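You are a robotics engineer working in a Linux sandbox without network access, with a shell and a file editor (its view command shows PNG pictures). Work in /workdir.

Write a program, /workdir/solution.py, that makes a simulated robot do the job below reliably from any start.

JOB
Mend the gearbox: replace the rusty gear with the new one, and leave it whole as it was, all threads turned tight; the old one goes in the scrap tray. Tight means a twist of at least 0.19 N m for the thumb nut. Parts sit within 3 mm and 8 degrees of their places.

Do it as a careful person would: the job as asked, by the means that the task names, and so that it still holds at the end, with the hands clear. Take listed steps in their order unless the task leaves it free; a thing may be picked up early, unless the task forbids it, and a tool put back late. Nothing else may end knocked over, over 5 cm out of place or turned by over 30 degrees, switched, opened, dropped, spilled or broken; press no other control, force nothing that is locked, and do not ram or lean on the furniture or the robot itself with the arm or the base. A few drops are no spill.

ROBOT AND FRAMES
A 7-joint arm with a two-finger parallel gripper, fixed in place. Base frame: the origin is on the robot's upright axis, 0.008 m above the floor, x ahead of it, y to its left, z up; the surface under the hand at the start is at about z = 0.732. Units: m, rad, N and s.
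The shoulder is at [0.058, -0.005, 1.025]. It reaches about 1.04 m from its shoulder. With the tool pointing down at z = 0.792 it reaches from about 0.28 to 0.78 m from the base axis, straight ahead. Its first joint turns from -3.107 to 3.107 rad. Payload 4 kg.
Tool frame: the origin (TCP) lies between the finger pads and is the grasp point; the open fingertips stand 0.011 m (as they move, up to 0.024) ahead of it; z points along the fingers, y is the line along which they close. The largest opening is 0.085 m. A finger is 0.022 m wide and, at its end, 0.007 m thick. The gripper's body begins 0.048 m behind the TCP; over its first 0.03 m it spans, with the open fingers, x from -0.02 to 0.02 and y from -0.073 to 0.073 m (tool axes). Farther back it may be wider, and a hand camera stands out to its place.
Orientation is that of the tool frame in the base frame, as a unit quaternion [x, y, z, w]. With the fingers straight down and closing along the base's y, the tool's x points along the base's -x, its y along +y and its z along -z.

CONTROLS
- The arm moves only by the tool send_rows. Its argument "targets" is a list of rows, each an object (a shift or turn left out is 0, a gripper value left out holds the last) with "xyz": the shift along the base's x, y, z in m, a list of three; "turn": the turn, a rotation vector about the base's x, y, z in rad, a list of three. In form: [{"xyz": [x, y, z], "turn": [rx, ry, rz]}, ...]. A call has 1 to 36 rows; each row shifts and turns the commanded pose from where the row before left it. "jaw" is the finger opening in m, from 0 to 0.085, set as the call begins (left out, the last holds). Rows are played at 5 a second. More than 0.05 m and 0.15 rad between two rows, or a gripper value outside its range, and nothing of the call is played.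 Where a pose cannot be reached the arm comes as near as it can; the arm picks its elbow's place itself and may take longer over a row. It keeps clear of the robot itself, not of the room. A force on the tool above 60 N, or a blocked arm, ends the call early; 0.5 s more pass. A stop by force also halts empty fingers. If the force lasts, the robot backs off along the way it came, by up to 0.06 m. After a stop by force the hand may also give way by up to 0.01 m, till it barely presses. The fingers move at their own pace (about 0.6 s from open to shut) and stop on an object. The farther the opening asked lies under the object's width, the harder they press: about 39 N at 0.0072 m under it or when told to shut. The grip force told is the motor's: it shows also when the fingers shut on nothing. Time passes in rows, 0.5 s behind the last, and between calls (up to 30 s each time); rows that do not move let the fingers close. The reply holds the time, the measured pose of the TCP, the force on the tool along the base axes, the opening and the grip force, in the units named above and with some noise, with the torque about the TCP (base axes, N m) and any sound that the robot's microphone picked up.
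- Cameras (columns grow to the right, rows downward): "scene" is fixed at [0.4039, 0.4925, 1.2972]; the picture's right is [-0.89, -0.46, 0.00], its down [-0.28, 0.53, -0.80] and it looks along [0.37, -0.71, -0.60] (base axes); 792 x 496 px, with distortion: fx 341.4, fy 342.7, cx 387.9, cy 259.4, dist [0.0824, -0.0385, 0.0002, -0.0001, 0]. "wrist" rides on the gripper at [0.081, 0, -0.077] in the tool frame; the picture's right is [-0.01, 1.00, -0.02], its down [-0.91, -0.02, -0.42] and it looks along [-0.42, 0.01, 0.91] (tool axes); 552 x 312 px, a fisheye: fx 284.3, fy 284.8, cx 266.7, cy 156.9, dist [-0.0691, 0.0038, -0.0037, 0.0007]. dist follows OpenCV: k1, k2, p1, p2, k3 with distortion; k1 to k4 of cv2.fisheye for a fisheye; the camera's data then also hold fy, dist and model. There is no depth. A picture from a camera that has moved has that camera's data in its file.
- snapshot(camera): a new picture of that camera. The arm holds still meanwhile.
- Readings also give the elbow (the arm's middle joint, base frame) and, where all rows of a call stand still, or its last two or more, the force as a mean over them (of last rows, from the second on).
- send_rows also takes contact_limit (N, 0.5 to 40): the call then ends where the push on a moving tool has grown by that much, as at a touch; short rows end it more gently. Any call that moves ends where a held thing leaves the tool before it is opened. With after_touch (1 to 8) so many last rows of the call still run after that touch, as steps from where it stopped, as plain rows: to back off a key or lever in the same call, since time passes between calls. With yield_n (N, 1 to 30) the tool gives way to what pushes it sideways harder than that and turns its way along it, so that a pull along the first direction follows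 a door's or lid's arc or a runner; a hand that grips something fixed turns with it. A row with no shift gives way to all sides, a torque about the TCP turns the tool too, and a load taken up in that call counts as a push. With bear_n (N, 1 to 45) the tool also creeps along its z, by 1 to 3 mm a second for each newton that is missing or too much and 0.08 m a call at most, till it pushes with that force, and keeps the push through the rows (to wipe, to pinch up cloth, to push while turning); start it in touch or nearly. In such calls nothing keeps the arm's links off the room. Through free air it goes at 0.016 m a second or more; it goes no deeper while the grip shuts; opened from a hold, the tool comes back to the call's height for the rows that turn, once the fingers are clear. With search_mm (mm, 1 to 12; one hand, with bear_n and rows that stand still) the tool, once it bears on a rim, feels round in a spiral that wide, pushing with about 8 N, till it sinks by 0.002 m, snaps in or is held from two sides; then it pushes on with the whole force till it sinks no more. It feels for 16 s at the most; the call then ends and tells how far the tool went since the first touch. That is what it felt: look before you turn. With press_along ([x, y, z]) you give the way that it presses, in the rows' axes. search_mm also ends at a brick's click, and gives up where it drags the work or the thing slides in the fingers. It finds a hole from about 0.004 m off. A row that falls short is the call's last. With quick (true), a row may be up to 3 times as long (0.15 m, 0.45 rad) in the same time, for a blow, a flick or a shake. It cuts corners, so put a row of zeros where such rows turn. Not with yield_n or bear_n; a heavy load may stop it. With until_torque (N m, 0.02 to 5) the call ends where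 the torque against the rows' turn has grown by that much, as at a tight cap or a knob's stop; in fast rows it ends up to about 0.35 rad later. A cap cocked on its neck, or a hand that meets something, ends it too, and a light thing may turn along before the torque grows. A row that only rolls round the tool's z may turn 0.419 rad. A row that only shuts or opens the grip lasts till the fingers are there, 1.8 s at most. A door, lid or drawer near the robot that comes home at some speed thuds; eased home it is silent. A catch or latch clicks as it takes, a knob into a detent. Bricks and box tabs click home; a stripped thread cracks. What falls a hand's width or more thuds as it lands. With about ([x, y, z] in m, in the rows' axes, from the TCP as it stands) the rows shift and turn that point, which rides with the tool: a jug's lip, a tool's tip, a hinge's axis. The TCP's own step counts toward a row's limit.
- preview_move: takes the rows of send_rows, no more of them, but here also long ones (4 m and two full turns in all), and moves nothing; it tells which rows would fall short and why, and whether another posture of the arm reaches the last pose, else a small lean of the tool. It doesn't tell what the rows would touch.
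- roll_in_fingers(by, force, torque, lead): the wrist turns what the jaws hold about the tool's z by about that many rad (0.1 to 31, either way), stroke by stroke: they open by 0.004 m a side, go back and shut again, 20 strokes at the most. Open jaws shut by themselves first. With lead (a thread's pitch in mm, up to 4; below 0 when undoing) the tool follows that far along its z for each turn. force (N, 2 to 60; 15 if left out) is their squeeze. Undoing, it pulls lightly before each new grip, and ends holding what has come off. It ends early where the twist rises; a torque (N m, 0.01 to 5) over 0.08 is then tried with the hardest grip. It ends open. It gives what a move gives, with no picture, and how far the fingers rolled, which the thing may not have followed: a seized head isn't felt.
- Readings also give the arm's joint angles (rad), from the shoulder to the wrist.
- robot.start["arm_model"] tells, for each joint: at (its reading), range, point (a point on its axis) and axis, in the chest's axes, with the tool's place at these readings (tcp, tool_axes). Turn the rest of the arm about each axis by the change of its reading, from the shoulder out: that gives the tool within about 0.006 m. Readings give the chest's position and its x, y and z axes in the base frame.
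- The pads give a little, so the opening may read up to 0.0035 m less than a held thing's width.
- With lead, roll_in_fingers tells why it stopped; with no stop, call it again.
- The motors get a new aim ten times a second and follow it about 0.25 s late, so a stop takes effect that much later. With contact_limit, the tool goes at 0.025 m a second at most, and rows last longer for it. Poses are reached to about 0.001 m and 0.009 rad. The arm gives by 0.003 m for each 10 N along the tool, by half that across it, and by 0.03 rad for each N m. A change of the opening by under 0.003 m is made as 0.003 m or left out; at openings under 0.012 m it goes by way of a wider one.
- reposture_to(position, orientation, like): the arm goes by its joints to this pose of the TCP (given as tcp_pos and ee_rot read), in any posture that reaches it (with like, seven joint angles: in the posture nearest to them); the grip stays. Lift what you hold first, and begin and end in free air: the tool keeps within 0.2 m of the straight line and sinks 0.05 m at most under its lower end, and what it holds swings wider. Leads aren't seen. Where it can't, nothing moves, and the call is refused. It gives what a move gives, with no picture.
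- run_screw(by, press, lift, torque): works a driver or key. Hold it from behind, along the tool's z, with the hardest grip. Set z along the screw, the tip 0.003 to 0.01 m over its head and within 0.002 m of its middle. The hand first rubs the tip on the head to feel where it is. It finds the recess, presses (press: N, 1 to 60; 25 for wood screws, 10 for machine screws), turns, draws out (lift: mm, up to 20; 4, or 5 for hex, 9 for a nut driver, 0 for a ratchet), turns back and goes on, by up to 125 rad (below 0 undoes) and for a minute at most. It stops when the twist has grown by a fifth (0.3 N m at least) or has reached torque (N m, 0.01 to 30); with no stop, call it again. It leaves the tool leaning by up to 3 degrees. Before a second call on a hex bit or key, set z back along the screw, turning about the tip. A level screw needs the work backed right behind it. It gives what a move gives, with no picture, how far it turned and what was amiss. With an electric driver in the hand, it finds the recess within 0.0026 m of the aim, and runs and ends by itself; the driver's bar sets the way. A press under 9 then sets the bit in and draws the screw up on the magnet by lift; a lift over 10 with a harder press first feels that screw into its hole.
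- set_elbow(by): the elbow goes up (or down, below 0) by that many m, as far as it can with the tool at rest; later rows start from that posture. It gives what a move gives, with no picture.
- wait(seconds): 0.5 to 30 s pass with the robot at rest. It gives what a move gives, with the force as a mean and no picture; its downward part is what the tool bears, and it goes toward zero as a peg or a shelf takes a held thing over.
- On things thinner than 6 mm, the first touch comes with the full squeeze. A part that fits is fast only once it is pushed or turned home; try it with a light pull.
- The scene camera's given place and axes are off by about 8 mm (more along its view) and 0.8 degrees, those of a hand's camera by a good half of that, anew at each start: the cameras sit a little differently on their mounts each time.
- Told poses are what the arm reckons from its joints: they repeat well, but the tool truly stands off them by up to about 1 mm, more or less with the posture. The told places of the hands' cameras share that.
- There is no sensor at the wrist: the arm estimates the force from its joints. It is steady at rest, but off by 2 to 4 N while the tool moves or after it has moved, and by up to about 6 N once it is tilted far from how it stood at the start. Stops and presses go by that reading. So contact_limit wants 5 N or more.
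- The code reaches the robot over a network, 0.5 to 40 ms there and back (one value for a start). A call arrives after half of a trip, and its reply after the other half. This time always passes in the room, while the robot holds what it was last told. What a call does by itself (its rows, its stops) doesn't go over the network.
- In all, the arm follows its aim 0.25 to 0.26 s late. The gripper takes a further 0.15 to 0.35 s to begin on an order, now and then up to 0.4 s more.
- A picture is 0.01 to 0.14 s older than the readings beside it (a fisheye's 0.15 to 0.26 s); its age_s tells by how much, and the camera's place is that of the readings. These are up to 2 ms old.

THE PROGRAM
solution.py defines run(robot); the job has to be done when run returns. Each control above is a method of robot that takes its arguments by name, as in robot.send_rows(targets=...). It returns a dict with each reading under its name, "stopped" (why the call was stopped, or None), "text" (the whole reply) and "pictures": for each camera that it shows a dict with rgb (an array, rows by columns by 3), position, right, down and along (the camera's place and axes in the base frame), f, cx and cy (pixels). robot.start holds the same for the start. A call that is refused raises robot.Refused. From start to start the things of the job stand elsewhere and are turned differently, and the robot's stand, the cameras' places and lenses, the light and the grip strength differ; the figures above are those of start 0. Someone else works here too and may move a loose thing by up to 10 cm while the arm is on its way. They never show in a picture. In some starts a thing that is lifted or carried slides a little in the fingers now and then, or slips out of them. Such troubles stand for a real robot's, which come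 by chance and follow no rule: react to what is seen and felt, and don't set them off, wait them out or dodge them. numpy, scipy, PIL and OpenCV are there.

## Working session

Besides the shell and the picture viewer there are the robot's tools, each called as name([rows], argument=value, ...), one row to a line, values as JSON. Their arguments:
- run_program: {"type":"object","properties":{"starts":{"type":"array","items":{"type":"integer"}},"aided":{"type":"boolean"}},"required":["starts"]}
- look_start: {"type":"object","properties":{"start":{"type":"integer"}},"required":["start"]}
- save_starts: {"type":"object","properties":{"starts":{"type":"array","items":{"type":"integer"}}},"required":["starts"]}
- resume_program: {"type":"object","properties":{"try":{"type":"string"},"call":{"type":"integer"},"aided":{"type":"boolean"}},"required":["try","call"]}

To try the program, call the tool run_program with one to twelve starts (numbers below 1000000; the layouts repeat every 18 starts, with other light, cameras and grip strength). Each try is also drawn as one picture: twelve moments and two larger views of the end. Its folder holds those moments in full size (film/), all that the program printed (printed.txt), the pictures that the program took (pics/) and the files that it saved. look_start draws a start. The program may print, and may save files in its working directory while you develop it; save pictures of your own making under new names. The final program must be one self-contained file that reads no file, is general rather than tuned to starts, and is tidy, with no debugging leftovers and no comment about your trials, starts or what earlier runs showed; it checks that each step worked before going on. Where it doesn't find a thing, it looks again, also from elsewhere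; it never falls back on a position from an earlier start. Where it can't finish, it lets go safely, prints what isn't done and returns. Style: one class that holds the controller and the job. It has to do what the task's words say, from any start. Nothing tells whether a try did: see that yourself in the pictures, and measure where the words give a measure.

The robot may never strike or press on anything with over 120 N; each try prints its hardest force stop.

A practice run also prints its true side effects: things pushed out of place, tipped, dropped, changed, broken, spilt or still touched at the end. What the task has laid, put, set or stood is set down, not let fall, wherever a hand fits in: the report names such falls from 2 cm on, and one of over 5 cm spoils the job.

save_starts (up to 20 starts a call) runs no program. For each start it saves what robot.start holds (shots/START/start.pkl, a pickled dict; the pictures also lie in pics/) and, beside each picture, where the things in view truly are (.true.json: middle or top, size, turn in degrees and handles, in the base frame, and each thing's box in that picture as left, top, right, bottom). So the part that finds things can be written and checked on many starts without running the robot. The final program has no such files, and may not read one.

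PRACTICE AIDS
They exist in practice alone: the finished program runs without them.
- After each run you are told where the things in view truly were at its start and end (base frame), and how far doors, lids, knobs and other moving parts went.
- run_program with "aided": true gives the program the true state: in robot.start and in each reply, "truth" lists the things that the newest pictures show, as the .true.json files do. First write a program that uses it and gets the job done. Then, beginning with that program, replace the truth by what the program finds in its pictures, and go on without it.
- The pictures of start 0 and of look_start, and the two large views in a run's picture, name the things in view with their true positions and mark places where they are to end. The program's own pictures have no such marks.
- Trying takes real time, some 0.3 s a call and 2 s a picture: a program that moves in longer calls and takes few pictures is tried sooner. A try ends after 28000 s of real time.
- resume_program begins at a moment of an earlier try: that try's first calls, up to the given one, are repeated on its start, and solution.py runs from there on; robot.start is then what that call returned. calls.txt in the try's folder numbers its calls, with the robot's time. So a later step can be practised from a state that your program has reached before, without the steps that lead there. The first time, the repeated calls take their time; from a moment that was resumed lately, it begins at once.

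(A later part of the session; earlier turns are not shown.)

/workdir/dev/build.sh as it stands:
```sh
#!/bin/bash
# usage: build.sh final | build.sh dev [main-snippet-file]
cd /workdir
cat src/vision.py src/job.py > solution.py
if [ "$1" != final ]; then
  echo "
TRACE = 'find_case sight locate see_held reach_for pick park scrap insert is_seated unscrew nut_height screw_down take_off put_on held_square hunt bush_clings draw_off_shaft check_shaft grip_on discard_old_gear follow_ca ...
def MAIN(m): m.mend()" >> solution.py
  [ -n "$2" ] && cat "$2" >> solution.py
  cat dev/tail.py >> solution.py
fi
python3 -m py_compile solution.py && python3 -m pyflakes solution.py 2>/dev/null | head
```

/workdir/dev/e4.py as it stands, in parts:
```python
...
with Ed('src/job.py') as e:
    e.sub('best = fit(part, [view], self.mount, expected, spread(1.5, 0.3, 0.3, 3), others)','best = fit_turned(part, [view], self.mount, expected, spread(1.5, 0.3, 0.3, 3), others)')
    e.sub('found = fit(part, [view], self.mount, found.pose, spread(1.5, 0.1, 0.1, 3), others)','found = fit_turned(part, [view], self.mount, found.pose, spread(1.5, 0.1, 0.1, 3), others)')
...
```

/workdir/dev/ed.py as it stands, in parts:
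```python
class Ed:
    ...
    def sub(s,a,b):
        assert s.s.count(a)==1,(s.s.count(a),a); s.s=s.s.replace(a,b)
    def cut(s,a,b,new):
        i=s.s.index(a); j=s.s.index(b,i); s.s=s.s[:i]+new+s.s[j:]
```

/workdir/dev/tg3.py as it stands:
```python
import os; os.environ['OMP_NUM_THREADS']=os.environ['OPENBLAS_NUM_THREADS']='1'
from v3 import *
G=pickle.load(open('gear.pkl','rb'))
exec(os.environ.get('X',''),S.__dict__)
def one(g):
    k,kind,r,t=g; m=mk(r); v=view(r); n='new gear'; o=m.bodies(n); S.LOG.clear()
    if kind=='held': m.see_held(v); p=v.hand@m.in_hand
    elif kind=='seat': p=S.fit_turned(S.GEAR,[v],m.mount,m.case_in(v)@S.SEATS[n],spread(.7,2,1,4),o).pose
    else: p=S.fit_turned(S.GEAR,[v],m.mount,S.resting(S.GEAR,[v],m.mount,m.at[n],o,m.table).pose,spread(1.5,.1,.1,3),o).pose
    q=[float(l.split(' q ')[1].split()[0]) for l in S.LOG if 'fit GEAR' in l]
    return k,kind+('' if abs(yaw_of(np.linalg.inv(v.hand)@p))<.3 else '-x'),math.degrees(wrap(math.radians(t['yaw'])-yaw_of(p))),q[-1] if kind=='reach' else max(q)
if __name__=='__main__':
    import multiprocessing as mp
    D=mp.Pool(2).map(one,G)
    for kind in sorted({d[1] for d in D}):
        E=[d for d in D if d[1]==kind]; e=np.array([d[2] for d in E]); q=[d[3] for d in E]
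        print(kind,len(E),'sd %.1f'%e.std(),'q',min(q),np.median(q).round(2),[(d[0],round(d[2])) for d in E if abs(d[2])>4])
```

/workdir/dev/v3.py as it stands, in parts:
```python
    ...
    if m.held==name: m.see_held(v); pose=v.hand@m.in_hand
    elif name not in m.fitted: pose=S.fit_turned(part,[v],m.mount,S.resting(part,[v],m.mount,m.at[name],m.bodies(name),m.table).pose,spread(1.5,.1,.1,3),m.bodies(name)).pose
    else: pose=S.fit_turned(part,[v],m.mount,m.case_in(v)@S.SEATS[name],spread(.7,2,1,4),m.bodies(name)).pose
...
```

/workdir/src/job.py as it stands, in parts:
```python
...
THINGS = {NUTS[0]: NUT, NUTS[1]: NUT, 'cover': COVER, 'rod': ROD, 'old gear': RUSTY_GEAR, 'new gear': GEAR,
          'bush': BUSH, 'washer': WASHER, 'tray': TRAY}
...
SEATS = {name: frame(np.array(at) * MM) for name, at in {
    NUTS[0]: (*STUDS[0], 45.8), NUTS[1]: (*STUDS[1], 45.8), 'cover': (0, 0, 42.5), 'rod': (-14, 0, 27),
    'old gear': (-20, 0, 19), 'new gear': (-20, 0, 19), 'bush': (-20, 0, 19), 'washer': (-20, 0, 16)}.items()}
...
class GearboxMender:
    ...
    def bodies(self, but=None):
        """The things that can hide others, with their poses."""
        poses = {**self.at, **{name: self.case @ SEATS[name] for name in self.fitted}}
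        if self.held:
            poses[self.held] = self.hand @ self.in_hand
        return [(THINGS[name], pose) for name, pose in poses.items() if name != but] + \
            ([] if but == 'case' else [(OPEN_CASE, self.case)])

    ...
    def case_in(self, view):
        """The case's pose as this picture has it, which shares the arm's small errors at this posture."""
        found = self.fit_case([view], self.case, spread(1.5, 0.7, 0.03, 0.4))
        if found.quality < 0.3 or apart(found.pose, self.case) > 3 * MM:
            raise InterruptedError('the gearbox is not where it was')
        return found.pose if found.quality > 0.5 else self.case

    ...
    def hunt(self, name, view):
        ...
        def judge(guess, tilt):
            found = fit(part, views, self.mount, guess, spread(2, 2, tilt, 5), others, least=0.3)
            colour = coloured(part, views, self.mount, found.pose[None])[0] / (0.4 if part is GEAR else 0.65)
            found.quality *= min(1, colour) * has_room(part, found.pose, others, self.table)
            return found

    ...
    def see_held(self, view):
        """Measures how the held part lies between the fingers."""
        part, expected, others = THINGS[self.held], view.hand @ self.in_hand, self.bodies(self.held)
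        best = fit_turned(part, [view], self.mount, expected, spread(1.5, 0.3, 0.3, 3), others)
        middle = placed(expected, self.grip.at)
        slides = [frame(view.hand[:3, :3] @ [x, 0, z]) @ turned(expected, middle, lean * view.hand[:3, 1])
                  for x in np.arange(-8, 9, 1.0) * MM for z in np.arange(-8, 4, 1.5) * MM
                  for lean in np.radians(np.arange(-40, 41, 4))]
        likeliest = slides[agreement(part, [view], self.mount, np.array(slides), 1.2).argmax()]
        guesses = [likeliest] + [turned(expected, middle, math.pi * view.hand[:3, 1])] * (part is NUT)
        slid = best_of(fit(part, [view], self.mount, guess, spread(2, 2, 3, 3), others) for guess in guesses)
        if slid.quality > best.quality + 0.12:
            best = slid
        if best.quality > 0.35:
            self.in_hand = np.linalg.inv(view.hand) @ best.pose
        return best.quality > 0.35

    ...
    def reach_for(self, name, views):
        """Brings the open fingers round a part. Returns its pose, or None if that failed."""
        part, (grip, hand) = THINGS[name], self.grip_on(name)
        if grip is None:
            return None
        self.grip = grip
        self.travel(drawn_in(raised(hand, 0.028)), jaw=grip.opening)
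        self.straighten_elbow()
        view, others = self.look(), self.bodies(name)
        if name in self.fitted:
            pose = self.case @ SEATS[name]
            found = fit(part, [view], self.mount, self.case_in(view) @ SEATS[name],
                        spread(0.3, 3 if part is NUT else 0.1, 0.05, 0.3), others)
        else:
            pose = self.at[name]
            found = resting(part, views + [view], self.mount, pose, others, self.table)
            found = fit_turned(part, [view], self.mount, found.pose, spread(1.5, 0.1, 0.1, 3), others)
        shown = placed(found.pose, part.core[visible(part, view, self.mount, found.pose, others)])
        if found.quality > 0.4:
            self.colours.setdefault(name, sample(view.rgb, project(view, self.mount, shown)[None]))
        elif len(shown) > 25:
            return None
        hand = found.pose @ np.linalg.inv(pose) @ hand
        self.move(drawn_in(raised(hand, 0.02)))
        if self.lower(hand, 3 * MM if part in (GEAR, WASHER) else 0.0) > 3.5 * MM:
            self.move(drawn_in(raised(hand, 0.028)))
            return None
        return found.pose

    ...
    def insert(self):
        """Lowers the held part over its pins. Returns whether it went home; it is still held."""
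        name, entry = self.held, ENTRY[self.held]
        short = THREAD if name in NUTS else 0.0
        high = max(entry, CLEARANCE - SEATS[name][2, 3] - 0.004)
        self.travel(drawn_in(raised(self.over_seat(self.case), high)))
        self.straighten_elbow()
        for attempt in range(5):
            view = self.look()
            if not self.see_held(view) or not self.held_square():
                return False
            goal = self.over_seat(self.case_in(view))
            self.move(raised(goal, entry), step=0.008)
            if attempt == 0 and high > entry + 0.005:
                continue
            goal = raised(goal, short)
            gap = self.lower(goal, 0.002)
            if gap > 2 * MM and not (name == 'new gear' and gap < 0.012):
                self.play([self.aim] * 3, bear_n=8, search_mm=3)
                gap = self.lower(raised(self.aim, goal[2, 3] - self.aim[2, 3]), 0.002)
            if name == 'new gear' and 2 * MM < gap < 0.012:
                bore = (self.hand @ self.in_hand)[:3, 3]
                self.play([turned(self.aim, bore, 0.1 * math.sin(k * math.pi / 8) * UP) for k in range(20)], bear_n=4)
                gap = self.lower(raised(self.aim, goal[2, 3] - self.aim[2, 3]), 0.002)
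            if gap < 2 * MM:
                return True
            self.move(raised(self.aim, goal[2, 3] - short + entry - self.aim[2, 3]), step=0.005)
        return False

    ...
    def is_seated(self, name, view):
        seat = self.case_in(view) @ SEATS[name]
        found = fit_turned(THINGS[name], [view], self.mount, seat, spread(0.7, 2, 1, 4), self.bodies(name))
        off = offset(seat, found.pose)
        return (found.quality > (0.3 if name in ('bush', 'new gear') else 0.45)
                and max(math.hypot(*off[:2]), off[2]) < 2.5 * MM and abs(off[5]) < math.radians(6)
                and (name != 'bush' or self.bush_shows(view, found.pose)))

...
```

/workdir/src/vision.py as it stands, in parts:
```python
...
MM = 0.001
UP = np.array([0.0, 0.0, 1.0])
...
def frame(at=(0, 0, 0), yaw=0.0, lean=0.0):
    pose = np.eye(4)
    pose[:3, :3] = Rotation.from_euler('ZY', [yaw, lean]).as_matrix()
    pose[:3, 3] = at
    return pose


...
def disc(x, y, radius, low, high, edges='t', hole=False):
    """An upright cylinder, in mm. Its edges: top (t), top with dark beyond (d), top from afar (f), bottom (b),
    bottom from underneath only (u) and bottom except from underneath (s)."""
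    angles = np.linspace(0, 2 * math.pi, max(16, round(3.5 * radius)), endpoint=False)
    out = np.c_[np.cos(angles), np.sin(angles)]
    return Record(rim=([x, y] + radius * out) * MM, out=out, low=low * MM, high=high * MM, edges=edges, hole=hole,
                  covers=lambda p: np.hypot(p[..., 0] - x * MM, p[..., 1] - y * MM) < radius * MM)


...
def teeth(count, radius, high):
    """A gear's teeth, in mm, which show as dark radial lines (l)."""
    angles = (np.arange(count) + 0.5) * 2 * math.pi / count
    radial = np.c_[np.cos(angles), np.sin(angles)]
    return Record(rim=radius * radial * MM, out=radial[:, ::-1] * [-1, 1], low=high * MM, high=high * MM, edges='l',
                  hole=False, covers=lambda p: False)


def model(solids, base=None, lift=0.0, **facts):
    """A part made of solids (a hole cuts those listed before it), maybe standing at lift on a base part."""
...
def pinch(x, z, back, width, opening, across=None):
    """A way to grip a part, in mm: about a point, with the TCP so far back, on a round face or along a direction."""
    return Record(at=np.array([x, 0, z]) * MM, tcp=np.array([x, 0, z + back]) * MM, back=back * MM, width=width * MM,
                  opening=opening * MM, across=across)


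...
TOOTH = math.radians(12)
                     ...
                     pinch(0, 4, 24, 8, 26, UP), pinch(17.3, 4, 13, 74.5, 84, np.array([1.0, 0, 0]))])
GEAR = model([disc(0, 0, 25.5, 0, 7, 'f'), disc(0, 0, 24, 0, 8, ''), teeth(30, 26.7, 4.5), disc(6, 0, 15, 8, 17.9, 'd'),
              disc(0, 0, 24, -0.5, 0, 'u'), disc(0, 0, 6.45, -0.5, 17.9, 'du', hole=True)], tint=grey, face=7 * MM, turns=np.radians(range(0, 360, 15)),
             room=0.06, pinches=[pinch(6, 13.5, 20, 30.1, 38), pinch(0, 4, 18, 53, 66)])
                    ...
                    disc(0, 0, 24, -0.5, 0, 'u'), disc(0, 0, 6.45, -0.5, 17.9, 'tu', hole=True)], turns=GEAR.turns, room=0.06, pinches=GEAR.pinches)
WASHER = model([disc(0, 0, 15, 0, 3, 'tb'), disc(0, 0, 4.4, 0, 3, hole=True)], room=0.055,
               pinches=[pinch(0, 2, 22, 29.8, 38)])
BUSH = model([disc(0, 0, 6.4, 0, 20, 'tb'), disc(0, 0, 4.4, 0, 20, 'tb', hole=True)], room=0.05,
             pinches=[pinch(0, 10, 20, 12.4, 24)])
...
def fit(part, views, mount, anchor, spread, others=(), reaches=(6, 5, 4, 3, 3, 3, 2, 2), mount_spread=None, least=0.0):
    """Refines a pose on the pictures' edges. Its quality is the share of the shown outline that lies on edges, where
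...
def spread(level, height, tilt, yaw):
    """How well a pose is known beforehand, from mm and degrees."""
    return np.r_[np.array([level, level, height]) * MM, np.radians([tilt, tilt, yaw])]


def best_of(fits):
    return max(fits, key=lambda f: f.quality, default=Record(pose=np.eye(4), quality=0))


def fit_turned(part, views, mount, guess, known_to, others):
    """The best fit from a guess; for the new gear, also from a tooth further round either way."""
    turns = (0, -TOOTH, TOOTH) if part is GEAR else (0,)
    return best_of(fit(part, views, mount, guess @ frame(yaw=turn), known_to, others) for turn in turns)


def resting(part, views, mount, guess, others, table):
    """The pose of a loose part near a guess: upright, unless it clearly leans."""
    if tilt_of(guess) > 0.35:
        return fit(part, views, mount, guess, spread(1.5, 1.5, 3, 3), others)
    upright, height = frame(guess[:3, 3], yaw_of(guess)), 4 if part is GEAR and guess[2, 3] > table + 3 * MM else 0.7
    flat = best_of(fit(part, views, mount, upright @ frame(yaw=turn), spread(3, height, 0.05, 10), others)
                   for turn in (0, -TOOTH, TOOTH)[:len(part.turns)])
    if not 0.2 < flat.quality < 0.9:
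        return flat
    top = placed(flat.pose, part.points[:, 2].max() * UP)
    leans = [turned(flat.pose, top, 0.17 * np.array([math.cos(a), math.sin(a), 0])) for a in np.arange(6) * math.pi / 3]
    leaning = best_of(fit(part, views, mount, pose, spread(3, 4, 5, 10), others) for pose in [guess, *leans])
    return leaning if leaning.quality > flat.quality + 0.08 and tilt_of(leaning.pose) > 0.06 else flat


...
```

```bash
cd /workdir/dev; cat > e6.py <<'E'
from ed import Ed
with Ed('src/vision.py') as e:
    e.cut('def fit_turned(','def resting(','')
    e.cut("GEAR = model([disc(0, 0, 25.5, 0, 7, 'f'), disc(0, 0, 24, 0, 8, '')","WASHER = ","""GEAR = model([disc(0, 0, 25.5, 0, 7, 'f'), disc(0, 0, 24, 0, 8, ''), disc(0, 0, 24, -0.5, 0, 'u'), teeth(30, 26.7, 4.5),
              disc(6, 0, 14.7, 8, 16.9, 'c'), disc(6, 0, 13.7, 8, 17.9, ''), disc(0, 0, 6.7, -0.5, 17.9, 'du', hole=True)],
             tint=grey, face=7 * MM, turns=np.radians(range(0, 360, 15)), room=0.06,
             pinches=[pinch(6, 13.5, 20, 30.1, 38), pinch(0, 4, 18, 53, 66)])
RUSTY_GEAR = model([disc(0, 0, 25.5, 0, 7, 'f'), disc(0, 0, 24, 0, 8), disc(0, 0, 24, -0.5, 0, 'u'),
                    disc(6, 0, 15, 8, 17.9), disc(0, 0, 6.45, -0.5, 17.9, 'tu', hole=True)],
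                   turns=GEAR.turns, room=GEAR.room, pinches=GEAR.pinches)
""")
    e.sub('''Its edges: top (t), top with dark beyond (d), top from afar (f), bottom (b),
    bottom from underneath only (u) and bottom except from underneath (s)."""''','''Its edges: top (t), top with dark beyond (d), the same but chamfered (c), top from
    afar (f), bottom (b), bottom from underneath only (u) and bottom except from underneath (s)."""''')
with Ed('src/job.py') as e:
    e.sub('best = fit_turned(part','best = fit(part')
    e.sub('found = fit_turned(part','found = fit(part')
    e.sub('''        seat = self.case_in(view) @ SEATS[name]
        found = fit_turned(THINGS[name], [view], self.mount, seat, spread(0.7, 2, 1, 4), self.bodies(name))
''','''        part, seat, others = THINGS[name], self.case_in(view) @ SEATS[name], self.bodies(name)
        found = best_of(fit(part, [view], self.mount, seat @ frame(yaw=turn), spread(0.7, 2, 1, 4), others)
                        for turn in ((0, -TOOTH, TOOTH) if part is GEAR else (0,)))
''')
    e.sub("(0.3 if name in ('bush', 'new gear') else 0.45)","(0.3 if part is BUSH else 0.45)")
    e.sub("(name != 'bush' or self.bush_shows","(part is not BUSH or self.bush_shows")
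    e.sub("abs(off[5]) < math.radians(6)","abs(off[5]) < math.radians(5)")
    e.sub("0.1 * math.sin(k * math.pi / 8) * UP) for k in range(20)]","0.08 * math.sin(k * math.pi / 8) * UP) for k in range(33)]")
E
python3 e6.py; sed -i 's/S\.fit_turned(/S.fit(/g' tg3.py v3.py; ../dev/build.sh dev; python3 tg3.py; cat t1.py | head -40; python3 th2.py 0 73 74 105 106 162 165 205 213
```

```text
held 70 sd 1.9 q 0.62 0.92 [('33/45:157', -11), ('33/45:159', -12)]
held-x 12 sd 0.3 q 0.67 0.74 []
reach 41 sd 0.4 q 0.59 0.87 []
reach-x 14 sd 0.4 q 0.85 0.96 []
seat 33 sd 0.5 q 0.66 0.85 []
seat-x 2 sd 0.0 q 0.73 0.76 []
from vt import *
out={}; tiles=[]
for s in range(18):
    recs=coll(s); T=truth(recs); over=[view(r) for r in recs if r['tag']=='over']; cal=[view(r) for r in recs if r['tag']=='cal'][:4]; t0=time.time()
    I=np.eye(4); g=sweep(SHUT_CASE,over,I,np.array([.55,.1,.735]),.5,.004)[0]; t1=time.time()
    c=calibrate(cal,g); t2=time.time()
    a=c.pose.copy(); dz=T['gear case']['foot_top_z'][0]-a[2,3]; a[2,3]+=dz
    M=np.linalg.inv(cal[0].eye)@raised(cal[0].eye@c.mount,dz)
    c2=fit(SHUT_CASE,cal,M,a,spread(20,.01,.01,10),mount_spread=MOUNT_SPREAD); M=c2.mount; z=a[2,3]
    print(s,'coarse',err(tpose(T['gear case']),g)[:2],err(tpose(T['gear case']),g)[5],'cal',err(tpose(T['gear case']),c.pose),round(c.quality,2),round(c2.quality,2),'t',round(t1-t0,1),round(t2-t1,1))
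    for name,part,dz in(('gear',GEAR,.006),('scrap tray',TRAY,0)):
        t1=time.time(); G=sweep(part,over,M,np.array([.6,.1,z+dz]),.55,.0025 if part is GEAR else .004,count=3)
        F=[fit(part,over,M,p,spread(5,4,1,20),reaches=(3,3,2,2)) for p in G]
        print('    ',name,[(round(apart(f.pose,tpose(T[name]))*1e3),err(tpose(T[name]),f.pose)[2::3],round(f.quality,2)) for f in F],round(time.time()-t1,1))
    grid,bare=bare_table(over,M,c2.pose[:3,3],.45,.005); out[s]=(c2.pose,M)
    best=np.full(grid.shape[:2],9.); im=np.zeros(grid.shape,'f4')
    for v in over:
        uv=project(v,M,grid); d=np.linalg.norm(grid-v.eye[:3,3],axis=-1); m=(sample(clear_pixels(v,M),uv)>.99)&(d<best); im[m]=sample(v.rgb,uv)[m]; best[m]=d[m]
    im=cv2.resize((im*255).astype('u1'),None,fx=1.5,fy=1.5); b=cv2.resize(bare.astype('u1'),None,fx=1.5,fy=1.5,interpolation=0); im[cv2.morphologyEx(b,cv2.MORPH_GRADIENT,np.ones((2,2)))>0]=(0,255,255); tiles.append(im)
sheet(tiles,6); pickle.dump(out,open('/workdir/dev/cal.pkl','wb'))
0 new gear q0.97 col0.53 err[-1, 1, -7] tilt 0/0 6s
73 new gear q0.90 col0.51 err[-1, 0, -3] tilt 9/10 6s
74 new gear q0.90 col0.43 err[1, -2, -4] tilt 0/0 6s
105 new gear q0.57 col0.24 err[-1, 2, -4] tilt 0/0 6s
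106 new gear q0.54 col0.23 err[0, 1, -3] tilt 0/0 6s
162 new gear q0.98 col0.55 err[1, -1, -5] tilt 0/0 6s
165 new gear q0.97 col0.53 err[0, 1, -4] tilt 0/0 6s
205 new gear q0.51 col0.55 err[511, 37, 784] tilt 118/0 6s
213 new gear q0.97 col0.51 err[466, -190, 745] tilt 0/0 6s
```

```bash
cd /workdir/dev; timeout 570 python3 t1.py | grep " gear" | cut -c1-110
```

```text
     gear [(2, [-1.5, -29.8], np.float64(0.64)), (11, [-1.8, 144.1], np.float64(0.5)), (433, [-1.4, 37.8], np.
     gear [(1, [-2.2, 4.8], np.float64(0.68)), (393, [-3.0, 48.4], np.float64(0.22)), (396, [-3.9, -97.4], np.
     gear [(2, [-1.7, -1.9], np.float64(0.6)), (645, [-4.5, 172.5], np.float64(0.1)), (371, [-3.0, 114.9], np.
     gear [(3, [-1.5, 0.4], np.float64(0.7)), (486, [-4.1, -6.2], np.float64(0.31)), (887, [-4.7, 21.8], np.fl
     gear [(0, [-0.3, -21.4], np.float64(0.74)), (800, [-2.6, -168.1], np.float64(0.09)), (1079, [-5.2, -86.3]
     gear [(5, [-3.1, -14.7], np.float64(0.47)), (11, [-2.3, 139.2], np.float64(0.35)), (377, [-1.7, -57.1], n
     gear [(1, [-1.3, 16.9], np.float64(0.4)), (668, [-2.7, 153.1], np.float64(0.08)), (679, [-2.5, -24.8], np
     gear [(1, [0.2, -10.5], np.float64(0.64)), (318, [7.9, -87.5], np.float64(0.29)), (648, [6.3, 97.6], np.f
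     gear [(3, [-2.1, -20.1], np.float64(0.75)), (15, [-3.8, 10.6], np.float64(0.24)), (371, [-1.6, 44.3], np.
     gear [(2, [-2.3, 8.7], np.float64(0.63)), (529, [-3.7, -74.6], np.float64(0.35)), (438, [-4.1, -107.5], n
     gear [(1, [-1.9, 0.3], np.float64(0.9)), (924, [-5.1, 65.9], np.float64(0.54)), (935, [-3.2, -67.2], np.f
     gear [(3, [-1.4, -10.5], np.float64(0.65)), (745, [-0.7, -116.0], np.float64(0.11)), (614, [1.4, -52.6], 
     gear [(2, [-1.6, -5.8], np.float64(0.54)), (394, [-1.9, -33.5], np.float64(0.12)), (735, [-3.0, 17.0], np
     gear [(4, [-3.1, 9.2], np.float64(0.68)), (484, [-3.6, -51.3], np.float64(0.09)), (737, [-3.2, -158.2], n
     gear [(2, [-0.7, -30.3], np.float64(0.66)), (12, [-0.7, -167.8], np.float64(0.48)), (637, [0.7, -174.8], 
     gear [(2, [-1.8, -10.1], np.float64(0.46)), (632, [-2.5, -26.7], np.float64(0.07)), (296, [0.1, -23.7], n
     gear [(7, [7.4, -123.7], np.float64(0.54)), (990, [4.4, -28.7], np.float64(0.56)), (1009, [8.7, -42.4], n
     gear [(3, [-2.2, 0.5], np.float64(0.59)), (470, [-3.2, -120.5], np.float64(0.16)), (721, [-2.7, -151.6], 
```

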